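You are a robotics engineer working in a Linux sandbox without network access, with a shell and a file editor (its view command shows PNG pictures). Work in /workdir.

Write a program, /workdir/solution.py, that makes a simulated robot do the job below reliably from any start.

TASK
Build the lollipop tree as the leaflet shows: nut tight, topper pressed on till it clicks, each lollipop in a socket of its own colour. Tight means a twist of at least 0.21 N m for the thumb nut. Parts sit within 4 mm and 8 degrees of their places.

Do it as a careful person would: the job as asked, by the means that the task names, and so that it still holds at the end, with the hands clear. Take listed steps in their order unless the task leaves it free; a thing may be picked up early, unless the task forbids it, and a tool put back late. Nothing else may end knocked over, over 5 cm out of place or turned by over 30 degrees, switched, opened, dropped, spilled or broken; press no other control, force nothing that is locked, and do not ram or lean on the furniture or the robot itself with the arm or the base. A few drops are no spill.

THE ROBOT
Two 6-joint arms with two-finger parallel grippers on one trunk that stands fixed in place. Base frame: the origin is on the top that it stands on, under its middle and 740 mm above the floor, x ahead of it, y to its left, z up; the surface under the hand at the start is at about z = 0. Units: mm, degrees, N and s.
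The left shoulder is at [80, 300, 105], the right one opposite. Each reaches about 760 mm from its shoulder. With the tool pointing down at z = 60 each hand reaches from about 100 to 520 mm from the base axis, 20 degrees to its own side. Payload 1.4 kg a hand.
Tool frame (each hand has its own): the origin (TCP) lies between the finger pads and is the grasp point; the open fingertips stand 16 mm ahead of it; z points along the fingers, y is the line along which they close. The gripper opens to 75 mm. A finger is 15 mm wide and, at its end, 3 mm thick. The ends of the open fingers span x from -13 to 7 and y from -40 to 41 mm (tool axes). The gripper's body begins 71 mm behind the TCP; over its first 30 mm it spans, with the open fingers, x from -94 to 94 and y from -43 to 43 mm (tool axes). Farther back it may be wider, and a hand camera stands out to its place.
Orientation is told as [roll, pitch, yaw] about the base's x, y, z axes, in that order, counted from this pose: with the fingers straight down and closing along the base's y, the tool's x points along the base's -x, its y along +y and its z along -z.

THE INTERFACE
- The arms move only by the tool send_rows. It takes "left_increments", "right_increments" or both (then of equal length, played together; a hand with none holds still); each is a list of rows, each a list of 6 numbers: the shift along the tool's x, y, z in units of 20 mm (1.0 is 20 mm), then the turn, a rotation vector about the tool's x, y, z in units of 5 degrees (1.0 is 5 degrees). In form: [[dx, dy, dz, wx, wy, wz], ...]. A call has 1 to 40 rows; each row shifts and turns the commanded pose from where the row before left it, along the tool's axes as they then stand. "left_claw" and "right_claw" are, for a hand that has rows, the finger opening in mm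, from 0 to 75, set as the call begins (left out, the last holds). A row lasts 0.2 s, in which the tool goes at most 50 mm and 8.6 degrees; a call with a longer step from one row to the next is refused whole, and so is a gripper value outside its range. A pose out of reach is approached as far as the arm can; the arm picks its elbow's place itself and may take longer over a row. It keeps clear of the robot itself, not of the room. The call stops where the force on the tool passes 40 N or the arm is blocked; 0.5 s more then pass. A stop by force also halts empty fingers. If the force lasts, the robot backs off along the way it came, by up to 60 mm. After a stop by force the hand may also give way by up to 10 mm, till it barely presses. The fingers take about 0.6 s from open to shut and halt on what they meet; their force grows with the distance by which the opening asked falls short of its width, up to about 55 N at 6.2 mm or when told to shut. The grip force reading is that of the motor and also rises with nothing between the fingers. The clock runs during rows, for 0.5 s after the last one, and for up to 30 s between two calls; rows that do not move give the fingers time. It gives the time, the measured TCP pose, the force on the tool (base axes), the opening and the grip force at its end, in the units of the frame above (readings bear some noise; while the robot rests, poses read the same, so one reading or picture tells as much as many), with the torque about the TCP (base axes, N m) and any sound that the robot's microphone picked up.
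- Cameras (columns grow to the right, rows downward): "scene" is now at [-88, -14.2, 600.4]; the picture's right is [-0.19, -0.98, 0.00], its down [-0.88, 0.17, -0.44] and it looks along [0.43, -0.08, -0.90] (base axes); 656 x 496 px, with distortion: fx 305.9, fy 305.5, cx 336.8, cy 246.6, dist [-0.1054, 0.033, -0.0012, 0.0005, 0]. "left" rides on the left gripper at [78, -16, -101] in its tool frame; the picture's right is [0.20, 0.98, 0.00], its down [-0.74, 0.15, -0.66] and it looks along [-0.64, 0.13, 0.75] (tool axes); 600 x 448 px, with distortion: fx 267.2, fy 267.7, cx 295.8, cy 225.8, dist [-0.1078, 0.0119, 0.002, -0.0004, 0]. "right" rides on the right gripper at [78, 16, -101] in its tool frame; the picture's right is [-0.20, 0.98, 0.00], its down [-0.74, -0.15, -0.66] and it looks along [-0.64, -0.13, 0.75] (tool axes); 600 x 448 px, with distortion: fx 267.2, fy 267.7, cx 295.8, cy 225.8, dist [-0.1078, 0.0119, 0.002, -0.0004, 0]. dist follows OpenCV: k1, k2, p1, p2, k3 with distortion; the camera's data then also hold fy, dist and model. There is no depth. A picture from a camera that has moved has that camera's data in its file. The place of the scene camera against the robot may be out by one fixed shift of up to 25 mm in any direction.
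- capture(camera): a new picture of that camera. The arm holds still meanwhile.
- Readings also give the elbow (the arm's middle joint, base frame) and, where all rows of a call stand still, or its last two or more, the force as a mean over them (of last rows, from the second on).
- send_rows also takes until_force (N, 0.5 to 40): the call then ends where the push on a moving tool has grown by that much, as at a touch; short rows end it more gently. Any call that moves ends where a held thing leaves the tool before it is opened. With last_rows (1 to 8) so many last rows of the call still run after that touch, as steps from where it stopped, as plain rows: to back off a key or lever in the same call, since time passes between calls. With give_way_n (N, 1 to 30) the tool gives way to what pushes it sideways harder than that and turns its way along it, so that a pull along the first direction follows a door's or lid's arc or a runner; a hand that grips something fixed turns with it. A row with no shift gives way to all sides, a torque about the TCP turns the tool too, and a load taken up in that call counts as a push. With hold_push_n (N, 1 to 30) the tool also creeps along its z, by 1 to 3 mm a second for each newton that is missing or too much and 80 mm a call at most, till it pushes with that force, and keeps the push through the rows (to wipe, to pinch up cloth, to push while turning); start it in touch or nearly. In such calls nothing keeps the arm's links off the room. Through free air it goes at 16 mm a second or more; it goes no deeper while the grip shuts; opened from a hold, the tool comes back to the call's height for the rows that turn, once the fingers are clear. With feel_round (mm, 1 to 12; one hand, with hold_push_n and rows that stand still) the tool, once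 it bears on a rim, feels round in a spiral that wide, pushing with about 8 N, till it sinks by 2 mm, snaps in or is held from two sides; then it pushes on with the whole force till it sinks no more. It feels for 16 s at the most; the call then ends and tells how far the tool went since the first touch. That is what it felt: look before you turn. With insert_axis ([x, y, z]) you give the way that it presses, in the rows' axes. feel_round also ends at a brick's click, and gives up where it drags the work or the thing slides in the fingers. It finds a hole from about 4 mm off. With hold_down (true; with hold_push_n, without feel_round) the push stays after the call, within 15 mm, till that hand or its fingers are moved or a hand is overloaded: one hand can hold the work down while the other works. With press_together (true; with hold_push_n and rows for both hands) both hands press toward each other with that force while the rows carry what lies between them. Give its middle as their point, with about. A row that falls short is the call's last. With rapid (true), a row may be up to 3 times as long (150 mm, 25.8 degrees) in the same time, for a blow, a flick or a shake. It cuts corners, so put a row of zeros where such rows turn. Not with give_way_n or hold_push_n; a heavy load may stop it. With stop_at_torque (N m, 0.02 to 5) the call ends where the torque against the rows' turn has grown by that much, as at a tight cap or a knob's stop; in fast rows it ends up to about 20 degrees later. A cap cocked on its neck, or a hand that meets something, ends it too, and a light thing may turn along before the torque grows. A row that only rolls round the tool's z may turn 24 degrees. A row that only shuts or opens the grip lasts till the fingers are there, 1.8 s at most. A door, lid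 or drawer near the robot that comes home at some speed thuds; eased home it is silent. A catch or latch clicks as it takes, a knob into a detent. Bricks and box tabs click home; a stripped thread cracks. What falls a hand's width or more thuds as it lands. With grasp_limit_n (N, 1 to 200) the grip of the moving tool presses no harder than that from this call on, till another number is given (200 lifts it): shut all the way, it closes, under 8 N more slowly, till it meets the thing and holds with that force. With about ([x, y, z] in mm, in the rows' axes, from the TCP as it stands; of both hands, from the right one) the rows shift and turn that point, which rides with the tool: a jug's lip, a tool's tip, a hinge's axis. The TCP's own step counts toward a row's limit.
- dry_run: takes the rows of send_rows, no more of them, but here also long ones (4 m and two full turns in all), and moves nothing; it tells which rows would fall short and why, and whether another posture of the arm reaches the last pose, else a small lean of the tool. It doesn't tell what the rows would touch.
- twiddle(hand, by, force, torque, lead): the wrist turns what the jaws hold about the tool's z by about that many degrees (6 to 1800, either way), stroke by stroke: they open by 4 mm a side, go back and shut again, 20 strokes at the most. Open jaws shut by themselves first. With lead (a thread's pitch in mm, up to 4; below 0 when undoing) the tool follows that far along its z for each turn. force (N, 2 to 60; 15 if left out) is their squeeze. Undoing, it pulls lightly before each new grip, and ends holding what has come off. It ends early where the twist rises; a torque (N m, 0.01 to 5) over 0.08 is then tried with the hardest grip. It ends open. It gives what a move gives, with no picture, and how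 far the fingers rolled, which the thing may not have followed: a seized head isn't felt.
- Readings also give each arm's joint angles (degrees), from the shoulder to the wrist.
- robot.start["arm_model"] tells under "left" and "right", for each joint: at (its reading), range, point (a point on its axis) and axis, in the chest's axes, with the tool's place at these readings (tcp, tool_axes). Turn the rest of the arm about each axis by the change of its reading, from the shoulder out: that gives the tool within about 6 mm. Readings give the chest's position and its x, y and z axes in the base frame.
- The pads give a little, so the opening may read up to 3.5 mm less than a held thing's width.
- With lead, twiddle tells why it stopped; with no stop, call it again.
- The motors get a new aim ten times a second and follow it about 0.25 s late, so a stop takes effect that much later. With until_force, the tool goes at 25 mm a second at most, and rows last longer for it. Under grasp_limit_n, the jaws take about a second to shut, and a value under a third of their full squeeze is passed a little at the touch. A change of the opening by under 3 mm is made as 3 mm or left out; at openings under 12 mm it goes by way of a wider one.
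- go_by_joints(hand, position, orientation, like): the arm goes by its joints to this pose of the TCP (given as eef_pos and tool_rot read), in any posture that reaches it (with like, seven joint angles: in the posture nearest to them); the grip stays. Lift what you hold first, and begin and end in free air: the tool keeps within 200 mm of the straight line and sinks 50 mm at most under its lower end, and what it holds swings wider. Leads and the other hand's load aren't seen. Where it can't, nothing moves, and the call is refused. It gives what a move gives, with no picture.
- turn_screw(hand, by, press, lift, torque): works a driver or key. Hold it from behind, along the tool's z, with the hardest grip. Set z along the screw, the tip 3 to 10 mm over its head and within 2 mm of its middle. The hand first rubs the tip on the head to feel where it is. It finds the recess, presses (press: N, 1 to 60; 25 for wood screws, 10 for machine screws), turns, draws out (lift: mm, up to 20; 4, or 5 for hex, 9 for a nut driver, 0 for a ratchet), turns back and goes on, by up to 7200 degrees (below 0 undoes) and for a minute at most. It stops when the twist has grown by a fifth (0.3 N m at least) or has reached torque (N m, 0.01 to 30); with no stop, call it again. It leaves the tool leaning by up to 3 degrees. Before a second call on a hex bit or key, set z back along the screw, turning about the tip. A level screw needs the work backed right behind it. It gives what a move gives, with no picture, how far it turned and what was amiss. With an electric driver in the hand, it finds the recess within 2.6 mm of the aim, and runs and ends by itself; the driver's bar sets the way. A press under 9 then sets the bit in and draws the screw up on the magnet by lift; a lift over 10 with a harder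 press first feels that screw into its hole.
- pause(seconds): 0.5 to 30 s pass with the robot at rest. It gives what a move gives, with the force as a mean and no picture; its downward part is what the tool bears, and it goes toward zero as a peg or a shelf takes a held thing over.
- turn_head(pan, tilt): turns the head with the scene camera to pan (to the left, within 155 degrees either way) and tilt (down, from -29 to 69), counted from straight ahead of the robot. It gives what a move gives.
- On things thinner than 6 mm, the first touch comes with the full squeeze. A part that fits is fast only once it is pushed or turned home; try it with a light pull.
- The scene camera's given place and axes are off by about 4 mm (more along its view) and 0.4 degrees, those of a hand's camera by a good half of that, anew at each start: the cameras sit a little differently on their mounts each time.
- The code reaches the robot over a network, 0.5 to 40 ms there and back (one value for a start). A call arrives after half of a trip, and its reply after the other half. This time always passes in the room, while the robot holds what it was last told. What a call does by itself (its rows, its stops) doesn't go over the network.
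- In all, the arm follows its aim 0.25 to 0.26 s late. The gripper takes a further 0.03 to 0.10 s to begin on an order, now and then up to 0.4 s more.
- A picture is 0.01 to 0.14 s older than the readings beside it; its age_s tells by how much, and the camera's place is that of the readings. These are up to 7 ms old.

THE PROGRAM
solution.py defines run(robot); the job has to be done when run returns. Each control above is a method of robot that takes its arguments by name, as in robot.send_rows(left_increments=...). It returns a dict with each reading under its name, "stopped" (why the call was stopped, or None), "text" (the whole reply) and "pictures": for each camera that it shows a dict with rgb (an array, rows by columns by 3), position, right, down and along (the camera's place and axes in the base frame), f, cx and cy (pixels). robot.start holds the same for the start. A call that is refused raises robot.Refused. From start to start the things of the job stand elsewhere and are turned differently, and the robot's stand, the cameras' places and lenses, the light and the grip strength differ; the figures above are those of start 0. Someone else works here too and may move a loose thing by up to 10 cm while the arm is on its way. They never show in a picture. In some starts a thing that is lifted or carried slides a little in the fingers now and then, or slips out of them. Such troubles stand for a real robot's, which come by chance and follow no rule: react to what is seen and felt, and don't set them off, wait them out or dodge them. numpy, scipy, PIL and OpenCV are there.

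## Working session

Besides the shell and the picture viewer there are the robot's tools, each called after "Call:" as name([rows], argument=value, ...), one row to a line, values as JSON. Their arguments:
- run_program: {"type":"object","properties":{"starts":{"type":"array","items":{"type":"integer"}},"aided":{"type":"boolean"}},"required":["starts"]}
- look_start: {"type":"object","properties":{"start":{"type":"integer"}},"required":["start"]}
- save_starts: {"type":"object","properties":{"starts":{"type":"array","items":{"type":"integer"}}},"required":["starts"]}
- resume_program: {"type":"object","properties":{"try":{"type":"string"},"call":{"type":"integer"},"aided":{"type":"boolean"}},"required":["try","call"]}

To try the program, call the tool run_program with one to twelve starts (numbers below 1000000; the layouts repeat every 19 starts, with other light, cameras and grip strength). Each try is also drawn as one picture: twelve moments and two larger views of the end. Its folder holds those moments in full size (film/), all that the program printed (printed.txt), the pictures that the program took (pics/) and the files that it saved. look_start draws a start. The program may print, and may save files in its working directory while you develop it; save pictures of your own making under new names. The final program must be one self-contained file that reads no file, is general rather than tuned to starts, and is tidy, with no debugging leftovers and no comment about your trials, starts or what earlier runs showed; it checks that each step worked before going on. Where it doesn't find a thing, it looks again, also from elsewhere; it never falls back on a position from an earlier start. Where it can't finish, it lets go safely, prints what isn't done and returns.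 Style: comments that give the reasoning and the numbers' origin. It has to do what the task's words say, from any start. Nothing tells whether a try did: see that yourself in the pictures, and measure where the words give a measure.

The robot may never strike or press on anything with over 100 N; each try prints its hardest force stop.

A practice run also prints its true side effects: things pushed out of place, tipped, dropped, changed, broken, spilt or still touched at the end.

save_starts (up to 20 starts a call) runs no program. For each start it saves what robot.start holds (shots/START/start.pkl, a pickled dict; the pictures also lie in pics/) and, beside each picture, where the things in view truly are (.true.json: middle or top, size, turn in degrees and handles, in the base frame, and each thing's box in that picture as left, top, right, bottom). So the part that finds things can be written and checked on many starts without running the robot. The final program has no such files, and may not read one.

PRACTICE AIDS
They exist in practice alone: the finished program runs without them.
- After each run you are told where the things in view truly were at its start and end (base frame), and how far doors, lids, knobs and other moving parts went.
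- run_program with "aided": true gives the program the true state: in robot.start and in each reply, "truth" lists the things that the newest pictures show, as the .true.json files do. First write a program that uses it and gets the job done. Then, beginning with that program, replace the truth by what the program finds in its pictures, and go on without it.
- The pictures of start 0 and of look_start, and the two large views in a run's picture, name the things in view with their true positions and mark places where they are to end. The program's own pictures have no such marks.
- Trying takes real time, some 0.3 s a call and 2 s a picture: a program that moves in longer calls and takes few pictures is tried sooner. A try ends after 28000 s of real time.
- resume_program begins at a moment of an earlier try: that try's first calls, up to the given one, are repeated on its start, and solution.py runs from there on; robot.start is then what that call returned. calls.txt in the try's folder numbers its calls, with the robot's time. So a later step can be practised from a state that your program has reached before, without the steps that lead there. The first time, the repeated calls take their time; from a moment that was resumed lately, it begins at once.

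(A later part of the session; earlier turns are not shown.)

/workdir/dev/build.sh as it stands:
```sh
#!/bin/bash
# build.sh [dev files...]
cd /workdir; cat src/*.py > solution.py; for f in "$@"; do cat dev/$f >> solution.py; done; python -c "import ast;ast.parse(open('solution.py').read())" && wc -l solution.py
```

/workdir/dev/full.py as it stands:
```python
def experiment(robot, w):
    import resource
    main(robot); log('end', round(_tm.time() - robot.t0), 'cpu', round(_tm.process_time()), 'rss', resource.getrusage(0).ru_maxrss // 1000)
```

```bash
cd /workdir && cat src/85_building.py
```

```text
# ----------------------------------------------------------------------------------------------
# Looking at the tree
# ----------------------------------------------------------------------------------------------

class Watching(Handling):
    """The workplace, with the means to measure the tree and what is held over it."""

    @property
    def tiers(self):
        return [thing for thing in self.tree if "tier" in thing.kind]

    def move_tree(self, motion):
        for thing in self.tree:
            thing.pose = motion @ thing.pose

    def measure_post(self):
        """Finds the post's place and turn from straight above, where its chamfer shows grey on red."""
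        thing = self.tree[0]
        views = self.look_at(thing.place + CHAMFER * Z, 2, (120, 160), (82, 90))
        if not views:
            raise Trouble("no arm can look down the post")
        yaws, scores = np.arange(0, 180, 3.0), 0
        spots = [(a * x, b * y, CHAMFER + 1) for x, y in ((6.5, 0), (6.5, 3), (0, 7), (3, 7)) for a in (-1, 1) for b in (-1, 1)]
        for view in views:
            red = likeness(tint(view.colours(carry(shift(thing.place) @ turn(2, yaws), spots))), "red")
            scores = scores + red[:, 8:].sum(1) - red[:, :8].sum(1)
        rough = shift(thing.place) @ turn(2, yaws[ndimage.gaussian_filter1d(scores, 3, mode="wrap").argmax()])
        fits = [Fit(Thing("chamfer", thing.solids[3:], rough), [view], (2, 2, 0.1, 0.1, 0.1, 10), (2.5, 1.2, 0.8)) for view in views]
        steps = [step_of(inverse(rough) @ fit.pose) for fit in fits if fit.quality > 0.5]
        if not steps:
            raise Trouble("the post's turn can't be made out")
        self.move_tree(rough @ pose_of(np.median(steps, 0) * [1, 1, 0, 0, 0, 1]) @ inverse(thing.pose))
        log("post", thing.place, bearing(thing.pose[:3, 0]), np.array(steps)[:, 5])

    def measure_tree(self):
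        """Finds anew how the tree stands: its base is loose, and the tiers have some play on the post."""
        guide = (self.tiers or self.tree)[0]
        views = self.look_at(guide.place + 45 * Z, 2, (180, 250), (40, 70))
        fit = refit(guide, views, self.known([guide]))
        found = guide.at(fit.pose)
        if belief(guide, fit) < 0.4:
            self.park()
            views.append(self.head.look(bearing(guide.place)))
            found = find_large(guide, views, self.known(self.tree), norm((GRID - guide.place)[..., :2]) < 130)
        if not found:
            raise Trouble("the tree isn't in sight")
        log("tree", belief(guide, fit), step_of(inverse(guide.pose) @ found.pose))
        self.move_tree(laid_flat(found) @ inverse(laid_flat(guide)))
        for thing in self.tiers:
            fit = Fit(thing, views, (2, 2, 1, 0.5, 0.5, 3), (4, 2, 1.2), self.known([thing]))
            log("tier", belief(thing, fit), step_of(inverse(thing.pose) @ fit.pose))
            if belief(thing, fit) > 0.3:
                thing.pose = fit.pose
        if not self.tiers:
            self.measure_post()

    def watch(self, arm, goal):
        """Puts the free hand's camera where it sees the held stalk from the side; gives that arm, or None."""
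        other, end = arm.partner, end_of(arm.held)
        seated = arm.as_thing(arm.joints(goal.seat @ inverse(arm.load.pose)))
        q, eyes = self.viewpoints(other, [arm.held.place, end - 40 * goal.out], (130, 280), (5, 70), [seated, arm.held])
        blocking = Obstacles(self.things + self.tree + [arm.as_seen()])
        shown = sum(~blocking.hide(eyes, end + goal.out * up) * worth for up, worth in ((-6, 0.4), (12, 0.4), (32, 0.2)))
        # The holding hand's own camera can't tell how the stalk swings about the line of the grip.
        scores = shown * np.abs(unit(eyes - end) @ arm.pose[:3, 1]) * np.sqrt(150 / norm(eyes - end))
        for k in np.argsort(-scores)[:3]:
            try:
                if scores[k] > 0.15:
                    self.travel(other, q[k])
                    log("watch", len(q), scores[k], eyes[k] - end)
                    return other
            except Trouble:
                continue
        log("watch", len(q), "none")
        return None

    def views_of(self, goal, arms):
        """New views by these arms (None: the head), each shifted till the goal's mark is where it shows it.

        What is measured in them is then free of the cameras' own errors, which reach a millimetre or two.
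        """
        views = [snap(arm) if arm else self.head.look(bearing(goal.parent.place)) for arm in arms]
        tier, mark, beliefs = goal.parent, Thing("mark", [goal.mark], goal.parent.pose), []
        others = [thing for thing in self.tree if thing is not tier] + self.hands()
        for view in views:
            whole = Fit(tier, [view], (2, 2, 1, 0.3, 0.3, 1), (4, 2), others)
            close = Fit(mark.at(whole.pose), [view], (1, 1, 1, 0.1, 0.1, 0.1), (2, 1), others + [tier])
            off, ray = middle_of(mark.at(close.pose)) - middle_of(mark), unit(middle_of(mark) - view.eye)
            beliefs.append(max(belief(tier, whole), belief(mark, close) - 0.3))
            log(" view", belief(tier, whole), close.quality, off - ray * (off @ ray))
            if beliefs[-1] > 0.25:
                view.pose = shift(ray * (off @ ray) - off) @ view.pose
        if max(beliefs) < 0.25:
            raise Trouble("the tree isn't where it was")
        return views

    def sits(self, goal, views):
        """Whether the views show a part in its seat; None if they don't show the seat."""
        thing = goal.thing.at(goal.seat)
        if thing.kind in STALKED:  # its ball can't stay there unless the stalk is home
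            thing = Thing("ball", thing.solids[:1], thing.pose)
        others = [other for other in self.tree if other.name != goal.thing.name or norm(other.place - thing.place) > 10]
        fit = Fit(thing, views, (3, 3, 3, 1, 1, 3), (5, 2.5, 1.2), others + self.hands())
        log("sits", goal.thing.name, fit.count.sum(), belief(thing, fit), step_of(inverse(goal.seat) @ fit.pose))
        if fit.count.sum() < 20:
            return None
        return bool(belief(thing, fit) > 0.3 and -7 < goal.height_of(thing.at(fit.pose)) < 4)


# ----------------------------------------------------------------------------------------------
# Building the tree
# ----------------------------------------------------------------------------------------------

TIGHT = 0.36  # N m beyond the free nut's drag: well over the 0.21 asked, and half of what turns the base


class Builder(Watching):
    """The leaflet's steps."""

    def bring(self, arm, goal):
        """Holds the part over its place, turned about its axis as suits the hold; gives the slide."""
        turns = turn(2, np.arange(0, 360, 180 if "tier" in goal.thing.kind else 5))
        space = Space(arm, self.known(), width_of(goal.thing) + 10)
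        scores, slides = (a[0] for a in goal.rate(space, arm.load.pose[None], turns))
        if scores.max() < 0:
            raise Trouble(f"the {goal.thing.name} sits badly in the fingers")
        if goal.mark:  # the hand's camera should see the stalk and its place
            eyes = (goal.at(goal.start) @ turns @ inverse(arm.load.pose) @ arm.last_view.mount)[:, :3, 3]
            end = end_of(arm.load.at(goal.at(goal.start)))
            scores = scores + sum(2.5 * ~Obstacles(self.tree).hide(eyes, end + up * goal.out) for up in (0, 25))
        # Good turns to either side leave room to twist; chance makes a second try differ from the first.
        best = (scores + 0.1 * ndimage.gaussian_filter1d(np.maximum(scores, 0), 4, mode="wrap")
                + self.rng.uniform(0, 0.5, len(turns))).argmax()
        goal.pose = goal.pose @ turns[best]
        log("bring", goal.thing.name, arm.name, scores[best], slides[best], angle(arm.load.axis, Z))
        self.reach(arm, goal.at(goal.start + 8) @ inverse(arm.load.pose))
        return slides[best]

    def line_up(self, arm, goal):
        """Puts the held part's end just over its place; tells whether the hold, as now known, allows that."""
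        space = Space(arm, self.known(), width_of(goal.thing) + 6)
        if goal.rate(space, arm.load.pose[None], TURNS[:1])[0].max() < 0:
            return False
        arm.settle(goal.at(goal.start) @ inverse(arm.load.pose), end_of(arm.load), 0.4)
        arm.way_back = goal.at(goal.start + 8) @ inverse(arm.load.pose), width_of(goal.thing) + 10
        return True

    def lower(self, arm, goal, height, twist):
        """Lowers the held part to this height over its seat, and tells whether it got there.

        Where it catches, the arm's softness leaves it bearing with a few newtons. It is then twisted
        and circled: turning takes away the friction that keeps it from centring.
        """
        phase = np.linspace(0, 360, 17)
        for radius in (0, 1.5, 3, 4.5):
            aside = shift(radius * heading(phase) * np.minimum(1, np.minimum(phase, 360 - phase) / 60)[:, None])
            poses = goal.at(height) @ aside @ turn(2, twist * np.sin(np.radians(phase))) @ inverse(arm.load.pose)
            if arm.follow(poses) if radius else arm.line(poses[0], 5):
                return False
            log("lower", height, radius, step_of(inverse(goal.at(height)) @ arm.held.pose), arm.force)
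            if goal.height_of(arm.held) < height + 3.5:
                return True
        return False

    def leave(self, arm, goal):
        """Lets the part go in its seat and lifts the hand off it."""
        arm.load = None
        self.tree.append(goal.thing.at(goal.seat))
        arm.back_out()

    def slip_on(self, goal):
        """Puts a sleeve, a tier or the nut onto the post."""
        arm = self.fetch(goal)
        twist = 6 if "tier" in goal.thing.kind else 20  # a tier has only the play of its hole on the post
        for _ in range(3):
            slide = self.bring(arm, goal)
            views = [snap(arm), self.head.look(bearing(goal.parent.place))]
            self.measure_load(arm, views[:1])
            guide = (self.tiers or self.tree)[0]
            fit = refit(guide, views, self.known([guide]) + self.hands(), (4, 2))
            log("guide", fit.count.sum(), belief(guide, fit), (fit.pose - guide.pose)[:3, 3])
            if fit.count.sum() > 30 and (belief(guide, fit) < 0.2 or norm((fit.pose - guide.pose)[:2, 3]) > 5):
                raise Trouble("the tree isn't where it was")
            # It goes 9 mm past each edge that it can catch on: the stud's tip, then the post's chamfer.
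            heights = sorted({max(slide, z - goal.seat[2, 3]) for z in (STUD_TOP - 9, CHAMFER - 9, 0)}, reverse=True)
            if self.line_up(arm, goal) and all(self.lower(arm, goal, height, twist) for height in heights):
                self.leave(arm, goal)
                return [snap(arm)]
            arm.back_out()
        raise Trouble(f"the {goal.thing.name} doesn't go onto the post")

    def plant(self, goal):
        """Puts a lollipop into its socket, or the topper onto the stud."""
        arm = self.fetch(goal)
        self.measure_load(arm, [snap(arm)])
        for _ in range(3):
            self.bring(arm, goal)
            watchers = arm, self.watch(arm, goal)

            def miss():
                """How far the stalk is off its place's middle, at the height of its end or of the mouth."""
                if self.measure_load(arm, self.views_of(goal, watchers)) < 0.3:
                    return np.inf
                off = norm(carry(inverse(goal.seat), [end_of(arm.held)])[0, :2])
                log(" off", carry(inverse(goal.seat), [end_of(arm.held)])[0, :2], goal.height_of(arm.held))
                dump(self, "over", arm, goal, watchers)
                return off

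            ready = miss() < 30 and self.line_up(arm, goal)
            for _ in range(2):
                if not ready or miss() < 0.8:
                    break
                ready = self.line_up(arm, goal)
            stages = [(goal.start - 12, 0), (-1, 0)] if goal.thing.kind == "lollipop" else [(0, 15)]
            # A stick beside its socket would be 8 mm off.
            if ready and all(self.lower(arm, goal, *stage) for stage in stages) and miss() < 4 and goal.height_of(arm.held) < 7:
                self.leave(arm, goal)
                return self.views_of(goal, watchers)
            arm.back_out()
        raise Trouble(f"the {goal.thing.name} doesn't go into its place")

    def screw_plan(self, goal):
        """The arm, the nut's pose in its hand, and the first and last turn of the longest clear stroke."""
        plans, held = [], np.array([hold(goal.thing, 180 - tilt) for tilt in TILTS])
        ways = goal.at([0, 8, goal.start]) @ (TURNS @ inverse(held)[:, None])[:, :, None]
        for arm in self.arms:
            gaps = Space(arm, self.known([self.tree[-1]]), width_of(goal.thing) + 10).way_gap(ways)
            q = arm.joints(ways[:, :, 0])
            for k, first in product(range(len(held)), range(len(TURNS))):
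                n = 0
                while n < 17 and gaps[k, first - n] > 4 and np.abs(q[k, first - n] - q[k, first]).max() <= 15 * n:
                    n += 1
                plans.append((n, arm, held[k], 10.0 * first, 10.0 * (first - n + 1)))
        n, *plan = max(plans, key=lambda plan: plan[0])
        log("screw", n, plan[0].name, angle(plan[1][:3, 2], Z))
        if n < 4:
            raise Trouble("no hand has room to turn the nut")
        return plan

    def tighten(self, arm, grip, first, last, drag):
        """One stroke in small steps, with the twist read at rest after each; tells whether the nut is tight.

        The twist grows by 0.025 N m a degree once the nut bears. Where it stays high without growing,
        the base or the fingers are slipping, and more turning would gain nothing.
        """
        a, twist, high = first, 0, 0
        while a > last and twist < TIGHT and high < 5:
            a = max(last, a - (12 if twist < 0.1 and a < first else 4))
            arm.follow([grip(a)] * 3)
            twist = arm.torque[2] - drag
            high = high + 1 if twist > 0.26 else 0
            log("  twist", a, twist, arm.opening)
        return twist >= TIGHT or high == 5

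    def screw(self, goal):
        """Runs the nut down its thread, stroke by stroke, and tightens it."""
        thing = self.tree[-1]
        arm, held, first, last = self.screw_plan(goal)
        opening, drags = width_of(thing) + 10, [0.05]

        def grip(a):
            return goal.at(goal.height_of(thing)) @ turn(2, a) @ inverse(held)

        arm.claw(opening)
        self.reach(arm, goal.at(goal.start) @ turn(2, first) @ inverse(held))
        arm.line(grip(first))
        for _ in range(int(3 * 360 * (THREAD_TOP - goal.seat[2, 3]) / PITCH / (first - last))):  # thrice what it takes
            arm.settle(grip(first), held[:3, 3], 0.8)
            fit = Fit(thing, [snap(arm)], (1, 1, 2, 0.2, 0.2, 1), (3, 2, 1))
            if fit.quality > 0.4:
                thing.pose = goal.at(goal.height_of(thing.at(fit.pose)))
            arm.claw(0)
            log("stroke", fit.quality, goal.height_of(thing), arm.opening, np.median(drags))
            if abs(arm.opening - width_of(thing)) > 4:
                raise Trouble("the fingers missed the nut")
            tight = False
            if goal.height_of(thing) > 2.5:
                arm.follow([grip(a) for a in np.linspace(first, last, int((first - last) / 7) + 2)] + [grip(last)] * 2)
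                drags.append(arm.torque[2])
            else:
                tight = self.tighten(arm, grip, first, last, np.median(drags))
            arm.line(arm.pose)
            arm.claw(opening)
            here = first - (first + 20 - bearing((inverse(goal.seat) @ arm.pose @ held)[:3, 0])) % 360 + 20
            arm.follow([grip(a) for a in np.linspace(here, first, int(abs(first - here) / 7) + 2)])
            if tight:
                arm.back_out()
                thing.pose = goal.seat
                return
            thing.pose = goal.at(max(0, goal.height_of(thing) - PITCH * (first - last) / 360))
        raise Trouble("the nut doesn't come tight")

    def press_plan(self, thing):
        """The arm and the grasp on the topper's ball in which pressing it down bends the wrist least."""
        held = np.array([hold(thing, slant) for slant in range(-30, 51, 5)])
        grasps, plans = (thing.pose @ TURNS @ inverse(held)[:, None]).reshape(-1, 4, 4), []
        for arm in self.arms:
            space = Space(arm, self.known([thing]), width_of(thing) + self.play)
            gaps, q = space.way_gap(shift([-8 * Z, 0 * Z, 40 * Z]) @ grasps[:, None]), arm.joints(grasps)
            lead = arm.lead(q, -30 * Z, thing.place)
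            costs = np.where((gaps > 4) & (spare(q + lead) > 0), norm(lead * LEVERS), np.inf)
            plans.append((costs.min(), arm, grasps[costs.argmin()]))
        cost, arm, grasp = min(plans, key=lambda plan: plan[0])
        if np.isinf(cost):
            raise Trouble("no hand can press on the topper")
        return arm, grasp

    def press_topper(self):
        """Takes the topper from above and presses it down, harder by steps, till it clicks."""
        thing = self.tree[-1]
        arm, grasp = self.press_plan(thing)
        middle = carry(inverse(grasp), [thing.place])[0]
        arm.claw(width_of(thing) + self.play)
        self.reach(arm, shift(40 * Z) @ grasp)
        arm.line(grasp)
        arm.settle(grasp, middle)
        arm.claw(0)
        if abs(arm.opening - width_of(thing)) > 4:
            raise Trouble("the fingers missed the topper")
        rest, height, fast = arm.aim, arm.pose[2, 3], False
        for force in range(9, 37, 3):  # push fits take up to 30 N, and the robot stops at 40
            stopped = arm.press(rest, -force * Z, middle)
            log("press", force, stopped, arm.force, arm.pose[2, 3] - height, arm.reply.get("heard"))
            if stopped:
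                raise Trouble("the arm gave up pressing the topper")
            if fast:  # this step more has seated it fully
                break
            fast = "heard" in arm.reply["text"]
        if not fast:  # it may have clicked before; if so, a light pull won't lift it
            arm.press(rest, 3 * Z, middle)
            fast = arm.pose[2, 3] < height + 2
        arm.press(rest, 0 * Z, middle)
        arm.back_out()
        if not fast:
            raise Trouble("the topper didn't click")

    def socket_goals(self, tier):
        """The goals of a tier's lollipops, in an order in which none is walled in by the others."""
        goals, order = [], []
        for socket in tier.solids[2:]:
            thing = lollipop(socket.colour)
            pose = socket.pose @ shift(Z * (SOCKET_LENGTH / 2 - SOCKET_DEPTH + length_of(thing))) @ FLIP
            goals.append(Goal(thing, tier, pose, SOCKET_DEPTH + 4, mark=socket))
        while goals:  # the one that is easiest to reach with all the others in place comes last
            ease = [np.maximum(self.fitting_scores(goal, [g.thing.at(g.seat) for g in goals if g is not goal]), 0).sum()
                    for goal in goals]
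            order.insert(0, goals.pop(np.argmax(ease)))
        return order
```

```bash
cd /workdir && rm -f dev/resume.txt && dev/build.sh hook.py full.py && df -h /workdir | tail -1 && du -sh runs && ls shots | tr '\n' ' '
```

```text
2806 solution.py
/dev/vda        252G  8.8G   73G  11% /
6.8G	runs
0 1 10 11 12 13 14 15 16 17 18 2 3 4 5 6 7 8 9 
```

Call:
run_program(starts=[20,21,23,24,27,29,22,32,33,34,37,25])

```text
start 20: the program ran to its end; ended at 2200 s after 1196 calls; force stops 0; side effects: none; picture: runs/050_start20/film.png
truly, at the start (base frame, mm): short sleeve middle [444.0, -15.0, 11.0], turned 132.0 degrees; long sleeve middle [458.0, 39.0, 23.0], turned 174.0 degrees; large tier middle [302.0, 40.0, 15.0], turned -90.0 degrees; small tier middle [279.0, -363.0, 15.0], turned -2.0 degrees; red lollipop middle [222.0, 326.0, 9.0], turned 124.0 degrees; yellow lollipop middle [107.0, -451.0, 9.0], turned 173.0 degrees; red lollipop middle [450.0, -247.0, 9.0], turned -73.0 degrees; yellow lollipop middle [150.0, 66.0, 9.0], turned 105.0 degrees; red lollipop middle [451.0, -640.0, 9.0], turned -72.0 degrees; yellow lollipop middle [394.0, -340.0, 9.0], turned 62.0 degrees; red lollipop middle [319.0, 321.0, 9.0], turned 34.0 degrees; yellow lollipop middle [135.0, 175.0, 9.0], turned -46.0 degrees; green lollipop middle [296.0, -662.0, 9.0], turned -81.0 degrees; purple lollipop middle [453.0, 279.0, 9.0], turned 6.0 degrees; orange lollipop middle [144.0, -558.0, 9.0], turned 52.0 degrees; green lollipop middle [475.0, 141.0, 9.0], turned -67.0 degrees
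truly, at the end (base frame, mm): large tier middle [312.0, -175.0, 59.0], turned 90.0 degrees; small tier middle [312.0, -175.0, 120.0], turned -92.0 degrees; red lollipop middle [397.0, -175.0, 94.0], turned 14.0 degrees; yellow lollipop middle [252.0, -114.0, 94.0], turned 107.0 degrees; red lollipop middle [312.0, -90.0, 94.0], turned 85.0 degrees; yellow lollipop middle [371.0, -236.0, 94.0], turned 116.0 degrees; red lollipop middle [311.0, -260.0, 94.0], turned 99.0 degrees; yellow lollipop middle [373.0, -115.0, 94.0], turned 70.0 degrees; red lollipop middle [226.0, -174.0, 94.0], turned -14.0 degrees; yellow lollipop middle [251.0, -235.0, 94.0], turned 54.0 degrees; green lollipop middle [310.0, -230.0, 155.0], turned 99.0 degrees; purple lollipop middle [359.0, -204.0, 155.0], turned 5.0 degrees; orange lollipop middle [263.0, -201.0, 155.0], turned 78.0 degrees; green lollipop middle [313.0, -119.0, 155.0], turned 39.0 degrees; purple lollipop middle [265.0, -146.0, 155.0], turned 113.0 degrees; orange lollipop middle [360.0, -148.0, 155.0], turned 108.0 degrees
Trying again: the controller keeps the arm from going there.
Trying again: the controller keeps the arm from going there.
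The tree is built.

start 21: the program ran to its end; ended at 2041 s after 1154 calls; force stops 0; side effects: none; picture: runs/050_start21/film.png
truly, at the start (base frame, mm): short sleeve middle [425.0, 16.0, 11.0], turned 164.0 degrees; long sleeve middle [223.0, 279.0, 23.0], turned -40.0 degrees; large tier middle [348.0, 337.0, 15.0], turned -89.0 degrees; small tier middle [157.0, 93.0, 15.0], turned 105.0 degrees; red lollipop middle [264.0, 606.0, 9.0], turned -57.0 degrees; yellow lollipop middle [298.0, -390.0, 9.0], turned 141.0 degrees; red lollipop middle [532.0, -162.0, 9.0], turned 33.0 degrees; yellow lollipop middle [549.0, 505.0, 9.0], turned -5.0 degrees; red lollipop middle [274.0, -299.0, 9.0], turned 94.0 degrees; yellow lollipop middle [279.0, -121.0, 9.0], turned 89.0 degrees; red lollipop middle [187.0, 353.0, 8.0], turned 159.0 degrees; yellow lollipop middle [136.0, 416.0, 9.0], turned -153.0 degrees; green lollipop middle [280.0, -41.0, 9.0], turned -38.0 degrees; purple lollipop middle [555.0, 448.0, 9.0], turned -77.0 degrees; orange lollipop middle [410.0, -129.0, 9.0], turned 41.0 degrees; green lollipop middle [501.0, 599.0, 9.0], turned -114.0 degrees
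truly, at the end (base frame, mm): long sleeve middle [312.0, 125.0, 82.0], turned -135.0 degrees; large tier middle [312.0, 125.0, 59.0], turned 90.0 degrees; small tier middle [312.0, 125.0, 120.0], turned -90.0 degrees; red lollipop middle [227.0, 125.0, 94.0], turned 30.0 degrees; yellow lollipop middle [252.0, 185.0, 94.0], turned 154.0 degrees; red lollipop middle [312.0, 40.0, 94.0], turned 111.0 degrees; yellow lollipop middle [252.0, 65.0, 94.0], turned 26.0 degrees; red lollipop middle [397.0, 125.0, 94.0], turned 160.0 degrees; yellow lollipop middle [373.0, 65.0, 94.0], turned 148.0 degrees; red lollipop middle [313.0, 210.0, 94.0], turned 158.0 degrees; yellow lollipop middle [372.0, 185.0, 94.0], turned 58.0 degrees; green lollipop middle [312.0, 70.0, 155.0], turned 50.0 degrees; purple lollipop middle [264.0, 153.0, 155.0], turned 19.0 degrees; orange lollipop middle [265.0, 97.0, 155.0], turned 143.0 degrees; green lollipop middle [313.0, 180.0, 155.0], turned 77.0 degrees; purple lollipop middle [360.0, 97.0, 155.0], turned 143.0 degrees
The tree is built.

start 23: the program ran to its end; ended at 162 s after 100 calls; force stops 0; side effects: none; picture: runs/050_start23/film.png
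truly, at the start (base frame, mm): short sleeve middle [194.0, -10.0, 11.0], turned -178.0 degrees; long sleeve middle [559.0, 236.0, 23.0], turned 157.0 degrees; large tier middle [312.0, 3.0, 15.0], turned 93.0 degrees; small tier middle [271.0, -388.0, 15.0], turned -88.0 degrees; red lollipop middle [412.0, 136.0, 9.0], turned -61.0 degrees; yellow lollipop middle [313.0, -633.0, 9.0], turned -106.0 degrees; red lollipop middle [449.0, -419.0, 9.0], turned 87.0 degrees; yellow lollipop middle [319.0, 346.0, 9.0], turned -70.0 degrees; red lollipop middle [465.0, -307.0, 9.0], turned -15.0 degrees; yellow lollipop middle [101.0, -511.0, 9.0], turned -89.0 degrees; red lollipop middle [497.0, 196.0, 9.0], turned -11.0 degrees; yellow lollipop middle [438.0, 280.0, 9.0], turned -174.0 degrees; green lollipop middle [350.0, -301.0, 9.0], turned 95.0 degrees; purple lollipop middle [541.0, 104.0, 9.0], turned -85.0 degrees; orange lollipop middle [368.0, -398.0, 9.0], turned -175.0 degrees; green lollipop middle [53.0, 132.0, 9.0], turned 56.0 degrees
truly, at the end (base frame, mm): short sleeve middle [194.0, -10.0, 11.0], turned -178.0 degrees; long sleeve middle [559.0, 236.0, 23.0], turned 157.0 degrees; large tier middle [312.0, 3.0, 15.0], turned 93.0 degrees; small tier middle [271.0, -388.0, 15.0], turned -88.0 degrees; red lollipop middle [412.0, 136.0, 9.0], turned -61.0 degrees; yellow lollipop middle [313.0, -633.0, 9.0], turned -106.0 degrees; red lollipop middle [449.0, -419.0, 9.0], turned 87.0 degrees; yellow lollipop middle [319.0, 346.0, 9.0], turned -70.0 degrees; red lollipop middle [465.0, -307.0, 9.0], turned -15.0 degrees; yellow lollipop middle [101.0, -511.0, 9.0], turned -89.0 degrees; red lollipop middle [497.0, 196.0, 9.0], turned -11.0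 degrees; yellow lollipop middle [438.0, 280.0, 9.0], turned -174.0 degrees; green lollipop middle [350.0, -301.0, 9.0], turned 95.0 degrees; purple lollipop middle [541.0, 104.0, 9.0], turned -85.0 degrees; orange lollipop middle [368.0, -398.0, 9.0], turned -175.0 degrees; green lollipop middle [53.0, 132.0, 9.0], turned 56.0 degrees
Giving up: no clear way for the arm.
While clearing the hands: no clear way for the arm.
Not done: the sleeves and tiers; the nut; the topper; the lower lollipops; the upper lollipops

start 24: the program ran to its end; ended at 2038 s after 1121 calls; force stops 0; side effects: none; picture: runs/050_start24/film.png
truly, at the start (base frame, mm): short sleeve middle [153.0, -207.0, 11.0], turned -40.0 degrees; long sleeve middle [585.0, 162.0, 23.0], turned -142.0 degrees; large tier middle [294.0, 34.0, 15.0], turned 179.0 degrees; small tier middle [210.0, -355.0, 15.0], turned 35.0 degrees; red lollipop middle [150.0, -99.0, 9.0], turned 117.0 degrees; yellow lollipop middle [446.0, -284.0, 9.0], turned -22.0 degrees; red lollipop middle [499.0, -509.0, 9.0], turned -158.0 degrees; yellow lollipop middle [169.0, 198.0, 9.0], turned -149.0 degrees; red lollipop middle [383.0, -679.0, 9.0], turned -38.0 degrees; yellow lollipop middle [331.0, -587.0, 8.0], turned -57.0 degrees; red lollipop middle [416.0, -4.0, 9.0], turned 1.0 degrees; yellow lollipop middle [489.0, 93.0, 9.0], turned -104.0 degrees; green lollipop middle [360.0, -397.0, 9.0], turned -163.0 degrees; purple lollipop middle [506.0, 250.0, 9.0], turned 41.0 degrees; orange lollipop middle [189.0, -558.0, 9.0], turned -39.0 degrees; green lollipop middle [309.0, 285.0, 9.0], turned 96.0 degrees
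truly, at the end (base frame, mm): long sleeve middle [312.0, -175.0, 82.0], turned 139.0 degrees; large tier middle [312.0, -175.0, 59.0], turned -91.0 degrees; small tier middle [312.0, -175.0, 120.0], turned 89.0 degrees; red lollipop middle [311.0, -260.0, 94.0], turned 103.0 degrees; yellow lollipop middle [251.0, -234.0, 94.0], turned 31.0 degrees; red lollipop middle [227.0, -174.0, 94.0], turned -165.0 degrees; yellow lollipop middle [252.0, -114.0, 94.0], turned 45.0 degrees; red lollipop middle [313.0, -89.0, 94.0], turned 76.0 degrees; yellow lollipop middle [372.0, -235.0, 94.0], turned 106.0 degrees; red lollipop middle [397.0, -176.0, 94.0], turned 59.0 degrees; yellow lollipop middle [373.0, -115.0, 94.0], turned 100.0 degrees; green lollipop middle [313.0, -120.0, 155.0], turned 92.0 degrees; purple lollipop middle [265.0, -146.0, 155.0], turned 1.0 degrees; orange lollipop middle [263.0, -201.0, 155.0], turned 159.0 degrees; green lollipop middle [310.0, -230.0, 155.0], turned 55.0 degrees; purple lollipop middle [359.0, -204.0, 155.0], turned 92.0 degrees
The tree is built.

start 27: the program ran to its end; ended at 2440 s after 1343 calls; force stops 0; side effects: none; picture: runs/050_start27/film.png
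truly, at the start (base frame, mm): short sleeve middle [385.0, -169.0, 11.0], turned -16.0 degrees; long sleeve middle [425.0, 320.0, 23.0], turned -93.0 degrees; large tier middle [289.0, 232.0, 15.0], turned -88.0 degrees; small tier middle [295.0, -155.0, 15.0], turned -89.0 degrees; red lollipop middle [269.0, 514.0, 9.0], turned 70.0 degrees; yellow lollipop middle [476.0, -385.0, 9.0], turned 40.0 degrees; red lollipop middle [234.0, -440.0, 9.0], turned 85.0 degrees; yellow lollipop middle [619.0, 362.0, 9.0], turned -3.0 degrees; red lollipop middle [345.0, -360.0, 8.0], turned -102.0 degrees; yellow lollipop middle [432.0, 6.0, 9.0], turned 63.0 degrees; red lollipop middle [517.0, 320.0, 9.0], turned 167.0 degrees; yellow lollipop middle [393.0, 518.0, 9.0], turned 5.0 degrees; green lollipop middle [113.0, -59.0, 9.0], turned -109.0 degrees; purple lollipop middle [438.0, 237.0, 9.0], turned 85.0 degrees; orange lollipop middle [477.0, -165.0, 9.0], turned 4.0 degrees; green lollipop middle [435.0, 156.0, 9.0], turned 56.0 degrees
truly, at the end (base frame, mm): large tier middle [312.0, 25.0, 59.0], turned 88.0 degrees; small tier middle [312.0, 25.0, 120.0], turned -93.0 degrees; red lollipop middle [397.0, 22.0, 94.0], turned 35.0 degrees; yellow lollipop middle [370.0, -37.0, 94.0], turned 142.0 degrees; red lollipop middle [315.0, 110.0, 94.0], turned 105.0 degrees; yellow lollipop middle [249.0, -33.0, 94.0], turned 65.0 degrees; red lollipop middle [227.0, 28.0, 94.0], turned 148.0 degrees; yellow lollipop middle [254.0, 87.0, 94.0], turned 146.0 degrees; red lollipop middle [309.0, -60.0, 94.0], turned 84.0 degrees; yellow lollipop middle [375.0, 83.0, 94.0], turned 30.0 degrees; green lollipop middle [309.0, -30.0, 155.0], turned 113.0 degrees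; purple lollipop middle [265.0, 55.0, 155.0], turned 50.0 degrees; orange lollipop middle [361.0, 51.0, 155.0], turned -178.0 degrees; green lollipop middle [314.0, 80.0, 155.0], turned 86.0 degrees; purple lollipop middle [358.0, -4.0, 155.0], turned 134.0 degrees; orange lollipop middle [263.0, 0.0, 155.0], turned 158.0 degrees
Trying again: the controller keeps the arm from going there.
Trying again: the yellow lollipop sits badly in the fingers.
Trying again: the controller keeps the arm from going there.
The tree is built.

start 29: the program ran to its end; ended at 2065 s after 1178 calls; force stops 0; side effects: none; picture: runs/050_start29/film.png
truly, at the start (base frame, mm): short sleeve middle [460.0, 441.0, 11.0], turned 121.0 degrees; long sleeve middle [575.0, 394.0, 23.0], turned 111.0 degrees; large tier middle [327.0, 355.0, 15.0], turned -91.0 degrees; small tier middle [341.0, -86.0, 15.0], turned 173.0 degrees; red lollipop middle [531.0, 480.0, 9.0], turned -168.0 degrees; yellow lollipop middle [312.0, -344.0, 9.0], turned 70.0 degrees; red lollipop middle [442.0, -14.0, 9.0], turned 178.0 degrees; yellow lollipop middle [187.0, 283.0, 9.0], turned -177.0 degrees; red lollipop middle [460.0, 100.0, 9.0], turned -110.0 degrees; yellow lollipop middle [114.0, -92.0, 9.0], turned 36.0 degrees; red lollipop middle [488.0, 574.0, 9.0], turned 136.0 degrees; yellow lollipop middle [311.0, 632.0, 9.0], turned -112.0 degrees; green lollipop middle [306.0, -273.0, 23.0], turned 151.0 degrees; purple lollipop middle [165.0, 570.0, 9.0], turned -58.0 degrees; orange lollipop middle [466.0, -253.0, 8.0], turned 125.0 degrees; green lollipop middle [466.0, 253.0, 9.0], turned 22.0 degrees
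truly, at the end (base frame, mm): large tier middle [312.0, 125.0, 59.0], turned -91.0 degrees; small tier middle [312.0, 125.0, 120.0], turned -92.0 degrees; red lollipop middle [397.0, 123.0, 94.0], turned 108.0 degrees; yellow lollipop middle [371.0, 63.0, 94.0], turned 159.0 degrees; red lollipop middle [314.0, 210.0, 94.0], turned 76.0 degrees; yellow lollipop middle [374.0, 184.0, 94.0], turned 72.0 degrees; red lollipop middle [227.0, 127.0, 94.0], turned 13.0 degrees; yellow lollipop middle [253.0, 186.0, 94.0], turned 147.0 degrees; red lollipop middle [311.0, 40.0, 94.0], turned 102.0 degrees; yellow lollipop middle [251.0, 66.0, 94.0], turned 86.0 degrees; green lollipop middle [313.0, 180.0, 155.0], turned 103.0 degrees; purple lollipop middle [359.0, 96.0, 155.0], turned 83.0 degrees; orange lollipop middle [360.0, 151.0, 155.0], turned -131.0 degrees; green lollipop middle [311.0, 70.0, 155.0], turned 63.0 degrees; purple lollipop middle [265.0, 154.0, 155.0], turned 170.0 degrees; orange lollipop middle [263.0, 99.0, 155.0], turned -32.0 degrees
The tree is built.

start 22: the program ran to its end; ended at 2269 s after 1276 calls; force stops 0; side effects: none; picture: runs/050_start22/film.png
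truly, at the start (base frame, mm): short sleeve middle [441.0, 7.0, 11.0], turned 8.0 degrees; long sleeve middle [417.0, 288.0, 23.0], turned -114.0 degrees; large tier middle [292.0, 247.0, 15.0], turned -87.0 degrees; small tier middle [357.0, -130.0, 15.0], turned -166.0 degrees; red lollipop middle [482.0, 401.0, 9.0], turned -67.0 degrees; yellow lollipop middle [162.0, -224.0, 9.0], turned -96.0 degrees; red lollipop middle [215.0, -324.0, 8.0], turned -9.0 degrees; yellow lollipop middle [91.0, 151.0, 9.0], turned 30.0 degrees; red lollipop middle [135.0, -73.0, 9.0], turned -138.0 degrees; yellow lollipop middle [296.0, -261.0, 8.0], turned -101.0 degrees; red lollipop middle [407.0, 520.0, 9.0], turned -78.0 degrees; yellow lollipop middle [448.0, 170.0, 9.0], turned 91.0 degrees; green lollipop middle [236.0, -233.0, 8.0], turned 96.0 degrees; purple lollipop middle [228.0, 443.0, 8.0], turned 134.0 degrees; orange lollipop middle [491.0, -271.0, 9.0], turned 71.0 degrees; green lollipop middle [477.0, 258.0, 9.0], turned -12.0 degrees
truly, at the end (base frame, mm): large tier middle [312.0, 25.0, 59.0], turned -90.0 degrees; small tier middle [312.0, 25.0, 120.0], turned -91.0 degrees; red lollipop middle [397.0, 24.0, 94.0], turned 25.0 degrees; yellow lollipop middle [371.0, -36.0, 94.0], turned 122.0 degrees; red lollipop middle [226.0, 25.0, 94.0], turned -167.0 degrees; yellow lollipop middle [252.0, 85.0, 94.0], turned 81.0 degrees; red lollipop middle [312.0, 110.0, 94.0], turned 118.0 degrees; yellow lollipop middle [251.0, -35.0, 94.0], turned -180.0 degrees; red lollipop middle [311.0, -60.0, 94.0], turned 34.0 degrees; yellow lollipop middle [372.0, 85.0, 94.0], turned 19.0 degrees; green lollipop middle [313.0, 80.0, 155.0], turned 48.0 degrees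; purple lollipop middle [265.0, 53.0, 155.0], turned -34.0 degrees; orange lollipop middle [360.0, 51.0, 155.0], turned 158.0 degrees; green lollipop middle [311.0, -30.0, 155.0], turned 52.0 degrees; purple lollipop middle [359.0, -4.0, 155.0], turned 140.0 degrees; orange lollipop middle [263.0, -2.0, 155.0], turned -169.0 degrees
The tree is built.

start 32: the program ran to its end; ended at 2268 s after 1282 calls; force stops 0; side effects: none; picture: runs/050_start32/film.png
truly, at the start (base frame, mm): short sleeve middle [468.0, 395.0, 11.0], turned -61.0 degrees; long sleeve middle [446.0, 48.0, 23.0], turned 111.0 degrees; large tier middle [234.0, 330.0, 15.0], turned -65.0 degrees; small tier middle [229.0, -63.0, 15.0], turned -167.0 degrees; red lollipop middle [423.0, 453.0, 9.0], turned 101.0 degrees; yellow lollipop middle [424.0, -289.0, 9.0], turned -89.0 degrees; red lollipop middle [265.0, -329.0, 9.0], turned -16.0 degrees; yellow lollipop middle [324.0, 480.0, 51.0], turned -90.0 degrees; red lollipop middle [436.0, -208.0, 8.0], turned 2.0 degrees; yellow lollipop middle [377.0, -141.0, 8.0], turned 75.0 degrees; red lollipop middle [289.0, 645.0, 9.0], turned 54.0 degrees; yellow lollipop middle [158.0, 502.0, 8.0], turned 130.0 degrees; green lollipop middle [348.0, -64.0, 9.0], turned 174.0 degrees; purple lollipop middle [153.0, 583.0, 9.0], turned 140.0 degrees; orange lollipop middle [579.0, -100.0, 9.0], turned 130.0 degrees; green lollipop middle [469.0, 553.0, 9.0], turned -157.0 degrees
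truly, at the end (base frame, mm): large tier middle [312.0, 125.0, 59.0], turned 89.0 degrees; small tier middle [312.0, 125.0, 120.0], turned 89.0 degrees; red lollipop middle [311.0, 40.0, 94.0], turned 64.0 degrees; yellow lollipop middle [372.0, 64.0, 94.0], turned 142.0 degrees; red lollipop middle [227.0, 126.0, 94.0], turned -168.0 degrees; yellow lollipop middle [373.0, 185.0, 94.0], turned 129.0 degrees; red lollipop middle [397.0, 124.0, 94.0], turned 117.0 degrees; yellow lollipop middle [251.0, 66.0, 94.0], turned 124.0 degrees; red lollipop middle [314.0, 210.0, 94.0], turned 108.0 degrees; yellow lollipop middle [253.0, 187.0, 94.0], turned 121.0 degrees; green lollipop middle [313.0, 180.0, 155.0], turned 150.0 degrees; purple lollipop middle [265.0, 154.0, 155.0], turned 69.0 degrees; orange lollipop middle [264.0, 98.0, 155.0], turned 147.0 degrees; green lollipop middle [311.0, 70.0, 155.0], turned 70.0 degrees; purple lollipop middle [359.0, 96.0, 155.0], turned -150.0 degrees; orange lollipop middle [360.0, 152.0, 155.0], turned 49.0 degrees
The tree is built.

start 33: the program ran to its end; ended at 2207 s after 1225 calls; force stops 0; side effects: none; picture: runs/050_start33/film.png
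truly, at the start (base frame, mm): short sleeve middle [199.0, -92.0, 11.0], turned -46.0 degrees; long sleeve middle [420.0, -243.0, 23.0], turned -91.0 degrees; large tier middle [302.0, 40.0, 15.0], turned -90.0 degrees; small tier middle [182.0, -371.0, 15.0], turned 98.0 degrees; red lollipop middle [448.0, 49.0, 9.0], turned -87.0 degrees; yellow lollipop middle [291.0, -660.0, 8.0], turned -103.0 degrees; red lollipop middle [125.0, -519.0, 9.0], turned 99.0 degrees; yellow lollipop middle [172.0, 230.0, 9.0], turned -112.0 degrees; red lollipop middle [139.0, -622.0, 9.0], turned -15.0 degrees; yellow lollipop middle [445.0, -169.0, 9.0], turned -65.0 degrees; red lollipop middle [500.0, 252.0, 9.0], turned 48.0 degrees; yellow lollipop middle [108.0, 38.0, 9.0], turned -171.0 degrees; green lollipop middle [349.0, -314.0, 9.0], turned 114.0 degrees; purple lollipop middle [107.0, -108.0, 9.0], turned -117.0 degrees; orange lollipop middle [409.0, -665.0, 8.0], turned -147.0 degrees; green lollipop middle [441.0, 111.0, 9.0], turned 128.0 degrees
truly, at the end (base frame, mm): large tier middle [311.0, -175.0, 59.0], turned 87.0 degrees; small tier middle [310.0, -174.0, 120.0], turned 86.0 degrees; red lollipop middle [225.0, -170.0, 94.0], turned 22.0 degrees; yellow lollipop middle [374.0, -118.0, 94.0], turned -77.0 degrees; red lollipop middle [306.0, -260.0, 94.0], turned 122.0 degrees; yellow lollipop middle [254.0, -112.0, 94.0], turned 30.0 degrees; red lollipop middle [396.0, -179.0, 94.0], turned 47.0 degrees; yellow lollipop middle [368.0, -238.0, 94.0], turned 108.0 degrees; red lollipop middle [315.0, -90.0, 94.0], turned 31.0 degrees; yellow lollipop middle [247.0, -232.0, 94.0], turned 1.0 degrees; green lollipop middle [306.0, -229.0, 155.0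], turned 66.0 degrees; purple lollipop middle [356.0, -205.0, 155.0], turned 135.0 degrees; orange lollipop middle [359.0, -150.0, 155.0], turned 111.0 degrees; green lollipop middle [314.0, -119.0, 155.0], turned 55.0 degrees; purple lollipop middle [264.0, -144.0, 155.0], turned 146.0 degrees; orange lollipop middle [261.0, -199.0, 155.0], turned 75.0 degrees
The tree is built.

start 34: the program ran to its end; ended at 2202 s after 1227 calls; force stops 0; side effects: none; picture: runs/050_start34/film.png
truly, at the start (base frame, mm): short sleeve middle [165.0, 99.0, 11.0], turned -73.0 degrees; long sleeve middle [486.0, 220.0, 23.0], turned -73.0 degrees; large tier middle [302.0, 219.0, 15.0], turned -78.0 degrees; small tier middle [232.0, -144.0, 15.0], turned -38.0 degrees; red lollipop middle [247.0, 387.0, 8.0], turned -134.0 degrees; yellow lollipop middle [457.0, -411.0, 9.0], turned -58.0 degrees; yellow lollipop middle [188.0, 386.0, 8.0], turned 81.0 degrees; red lollipop middle [483.0, -207.0, 9.0], turned 74.0 degrees; yellow lollipop middle [339.0, -472.0, 9.0], turned -139.0 degrees; red lollipop middle [512.0, 302.0, 9.0], turned -136.0 degrees; yellow lollipop middle [289.0, 483.0, 51.0], turned 75.0 degrees; green lollipop middle [412.0, -190.0, 9.0], turned -36.0 degrees; purple lollipop middle [480.0, 470.0, 9.0], turned 165.0 degrees; orange lollipop middle [203.0, -314.0, 8.0], turned -24.0 degrees; green lollipop middle [458.0, 508.0, 8.0], turned -13.0 degrees; purple lollipop middle [526.0, -308.0, 9.0], turned -14.0 degrees
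truly, at the end (base frame, mm): large tier middle [312.0, 25.0, 59.0], turned 88.0 degrees; small tier middle [312.0, 25.0, 120.0], turned -91.0 degrees; red lollipop middle [227.0, 28.0, 94.0], turned 24.0 degrees; yellow lollipop middle [254.0, 87.0, 94.0], turned 132.0 degrees; red lollipop middle [315.0, 111.0, 94.0], turned 149.0 degrees; yellow lollipop middle [250.0, -33.0, 94.0], turned 64.0 degrees; red lollipop middle [310.0, -60.0, 94.0], turned 26.0 degrees; yellow lollipop middle [371.0, -37.0, 94.0], turned 152.0 degrees; red lollipop middle [397.0, 23.0, 94.0], turned 53.0 degrees; yellow lollipop middle [374.0, 84.0, 94.0], turned -81.0 degrees; green lollipop middle [311.0, -30.0, 155.0], turned 137.0 degrees; purple lollipop middle [265.0, 54.0, 155.0], turned 59.0 degrees; orange lollipop middle [360.0, 52.0, 155.0], turned 159.0 degrees; green lollipop middle [313.0, 81.0, 155.0], turned 174.0 degrees; purple lollipop middle [358.0, -4.0, 155.0], turned 167.0 degrees; orange lollipop middle [263.0, -1.0, 155.0], turned 151.0 degrees
The tree is built.

start 37: the program ran to its end; ended at 2137 s after 1183 calls; force stops 0; side effects: none; picture: runs/050_start37/film.png
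truly, at the start (base frame, mm): short sleeve middle [200.0, 148.0, 11.0], turned -70.0 degrees; long sleeve middle [466.0, 299.0, 23.0], turned -71.0 degrees; large tier middle [281.0, 334.0, 15.0], turned 79.0 degrees; small tier middle [292.0, -72.0, 15.0], turned 150.0 degrees; red lollipop middle [156.0, 645.0, 9.0], turned 104.0 degrees; yellow lollipop middle [412.0, -133.0, 9.0], turned -120.0 degrees; red lollipop middle [467.0, -47.0, 9.0], turned -96.0 degrees; yellow lollipop middle [465.0, 246.0, 9.0], turned -95.0 degrees; red lollipop middle [512.0, -212.0, 8.0], turned -103.0 degrees; yellow lollipop middle [122.0, 115.0, 9.0], turned 8.0 degrees; red lollipop middle [476.0, 514.0, 9.0], turned 96.0 degrees; yellow lollipop middle [454.0, 419.0, 9.0], turned -142.0 degrees; green lollipop middle [414.0, 15.0, 9.0], turned 108.0 degrees; purple lollipop middle [539.0, 427.0, 9.0], turned -178.0 degrees; orange lollipop middle [492.0, -108.0, 9.0], turned -71.0 degrees; green lollipop middle [156.0, 507.0, 9.0], turned -144.0 degrees
truly, at the end (base frame, mm): large tier middle [312.0, 125.0, 59.0], turned -91.0 degrees; small tier middle [312.0, 125.0, 120.0], turned 89.0 degrees; red lollipop middle [227.0, 126.0, 94.0], turned -14.0 degrees; yellow lollipop middle [253.0, 186.0, 94.0], turned 153.0 degrees; red lollipop middle [313.0, 210.0, 94.0], turned 48.0 degrees; yellow lollipop middle [252.0, 65.0, 94.0], turned 94.0 degrees; red lollipop middle [311.0, 39.0, 94.0], turned -30.0 degrees; yellow lollipop middle [373.0, 184.0, 94.0], turned 63.0 degrees; red lollipop middle [398.0, 124.0, 94.0], turned -16.0 degrees; yellow lollipop middle [372.0, 64.0, 94.0], turned 92.0 degrees; green lollipop middle [311.0, 70.0, 155.0], turned 126.0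 degrees; purple lollipop middle [360.0, 96.0, 155.0], turned 64.0 degrees; orange lollipop middle [360.0, 152.0, 155.0], turned 52.0 degrees; green lollipop middle [313.0, 180.0, 155.0], turned 76.0 degrees; purple lollipop middle [265.0, 153.0, 155.0], turned 162.0 degrees; orange lollipop middle [264.0, 98.0, 155.0], turned -167.0 degrees
The tree is built.

start 25: the program ran to its end; ended at 2142 s after 1168 calls; force stops 0; side effects: none; picture: runs/050_start25/film.png
truly, at the start (base frame, mm): short sleeve middle [560.0, 486.0, 11.0], turned -179.0 degrees; long sleeve middle [460.0, 394.0, 23.0], turned 104.0 degrees; large tier middle [285.0, 433.0, 15.0], turned -86.0 degrees; small tier middle [264.0, 41.0, 15.0], turned -70.0 degrees; red lollipop middle [96.0, 565.0, 9.0], turned -22.0 degrees; yellow lollipop middle [497.0, 86.0, 8.0], turned -27.0 degrees; red lollipop middle [115.0, -62.0, 9.0], turned -164.0 degrees; yellow lollipop middle [442.0, 464.0, 9.0], turned 133.0 degrees; red lollipop middle [475.0, -81.0, 9.0], turned -108.0 degrees; yellow lollipop middle [539.0, -158.0, 9.0], turned 93.0 degrees; red lollipop middle [512.0, 489.0, 9.0], turned 14.0 degrees; yellow lollipop middle [299.0, 623.0, 23.0], turned -47.0 degrees; green lollipop middle [435.0, 165.0, 9.0], turned -178.0 degrees; purple lollipop middle [443.0, 675.0, 8.0], turned 42.0 degrees; orange lollipop middle [254.0, -272.0, 9.0], turned 28.0 degrees; green lollipop middle [445.0, 293.0, 9.0], turned 116.0 degrees
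truly, at the end (base frame, mm): large tier middle [312.0, 225.0, 59.0], turned 89.0 degrees; small tier middle [312.0, 225.0, 120.0], turned 89.0 degrees; red lollipop middle [313.0, 310.0, 94.0], turned 103.0 degrees; yellow lollipop middle [253.0, 286.0, 94.0], turned -174.0 degrees; red lollipop middle [311.0, 140.0, 94.0], turned 139.0 degrees; yellow lollipop middle [251.0, 166.0, 94.0], turned 57.0 degrees; red lollipop middle [227.0, 227.0, 94.0], turned 166.0 degrees; yellow lollipop middle [371.0, 164.0, 94.0], turned 159.0 degrees; red lollipop middle [397.0, 223.0, 94.0], turned 116.0 degrees; yellow lollipop middle [374.0, 284.0, 94.0], turned -111.0 degrees; green lollipop middle [311.0, 170.0, 155.0], turned 66.0 degrees; purple lollipop middle [359.0, 196.0, 155.0], turned 69.0 degrees; orange lollipop middle [264.0, 199.0, 155.0], turned 163.0 degrees; green lollipop middle [313.0, 280.0, 155.0], turned 52.0 degrees; purple lollipop middle [265.0, 254.0, 155.0], turned 174.0 degrees; orange lollipop middle [360.0, 252.0, 155.0], turned 33.0 degrees
The tree is built.
```

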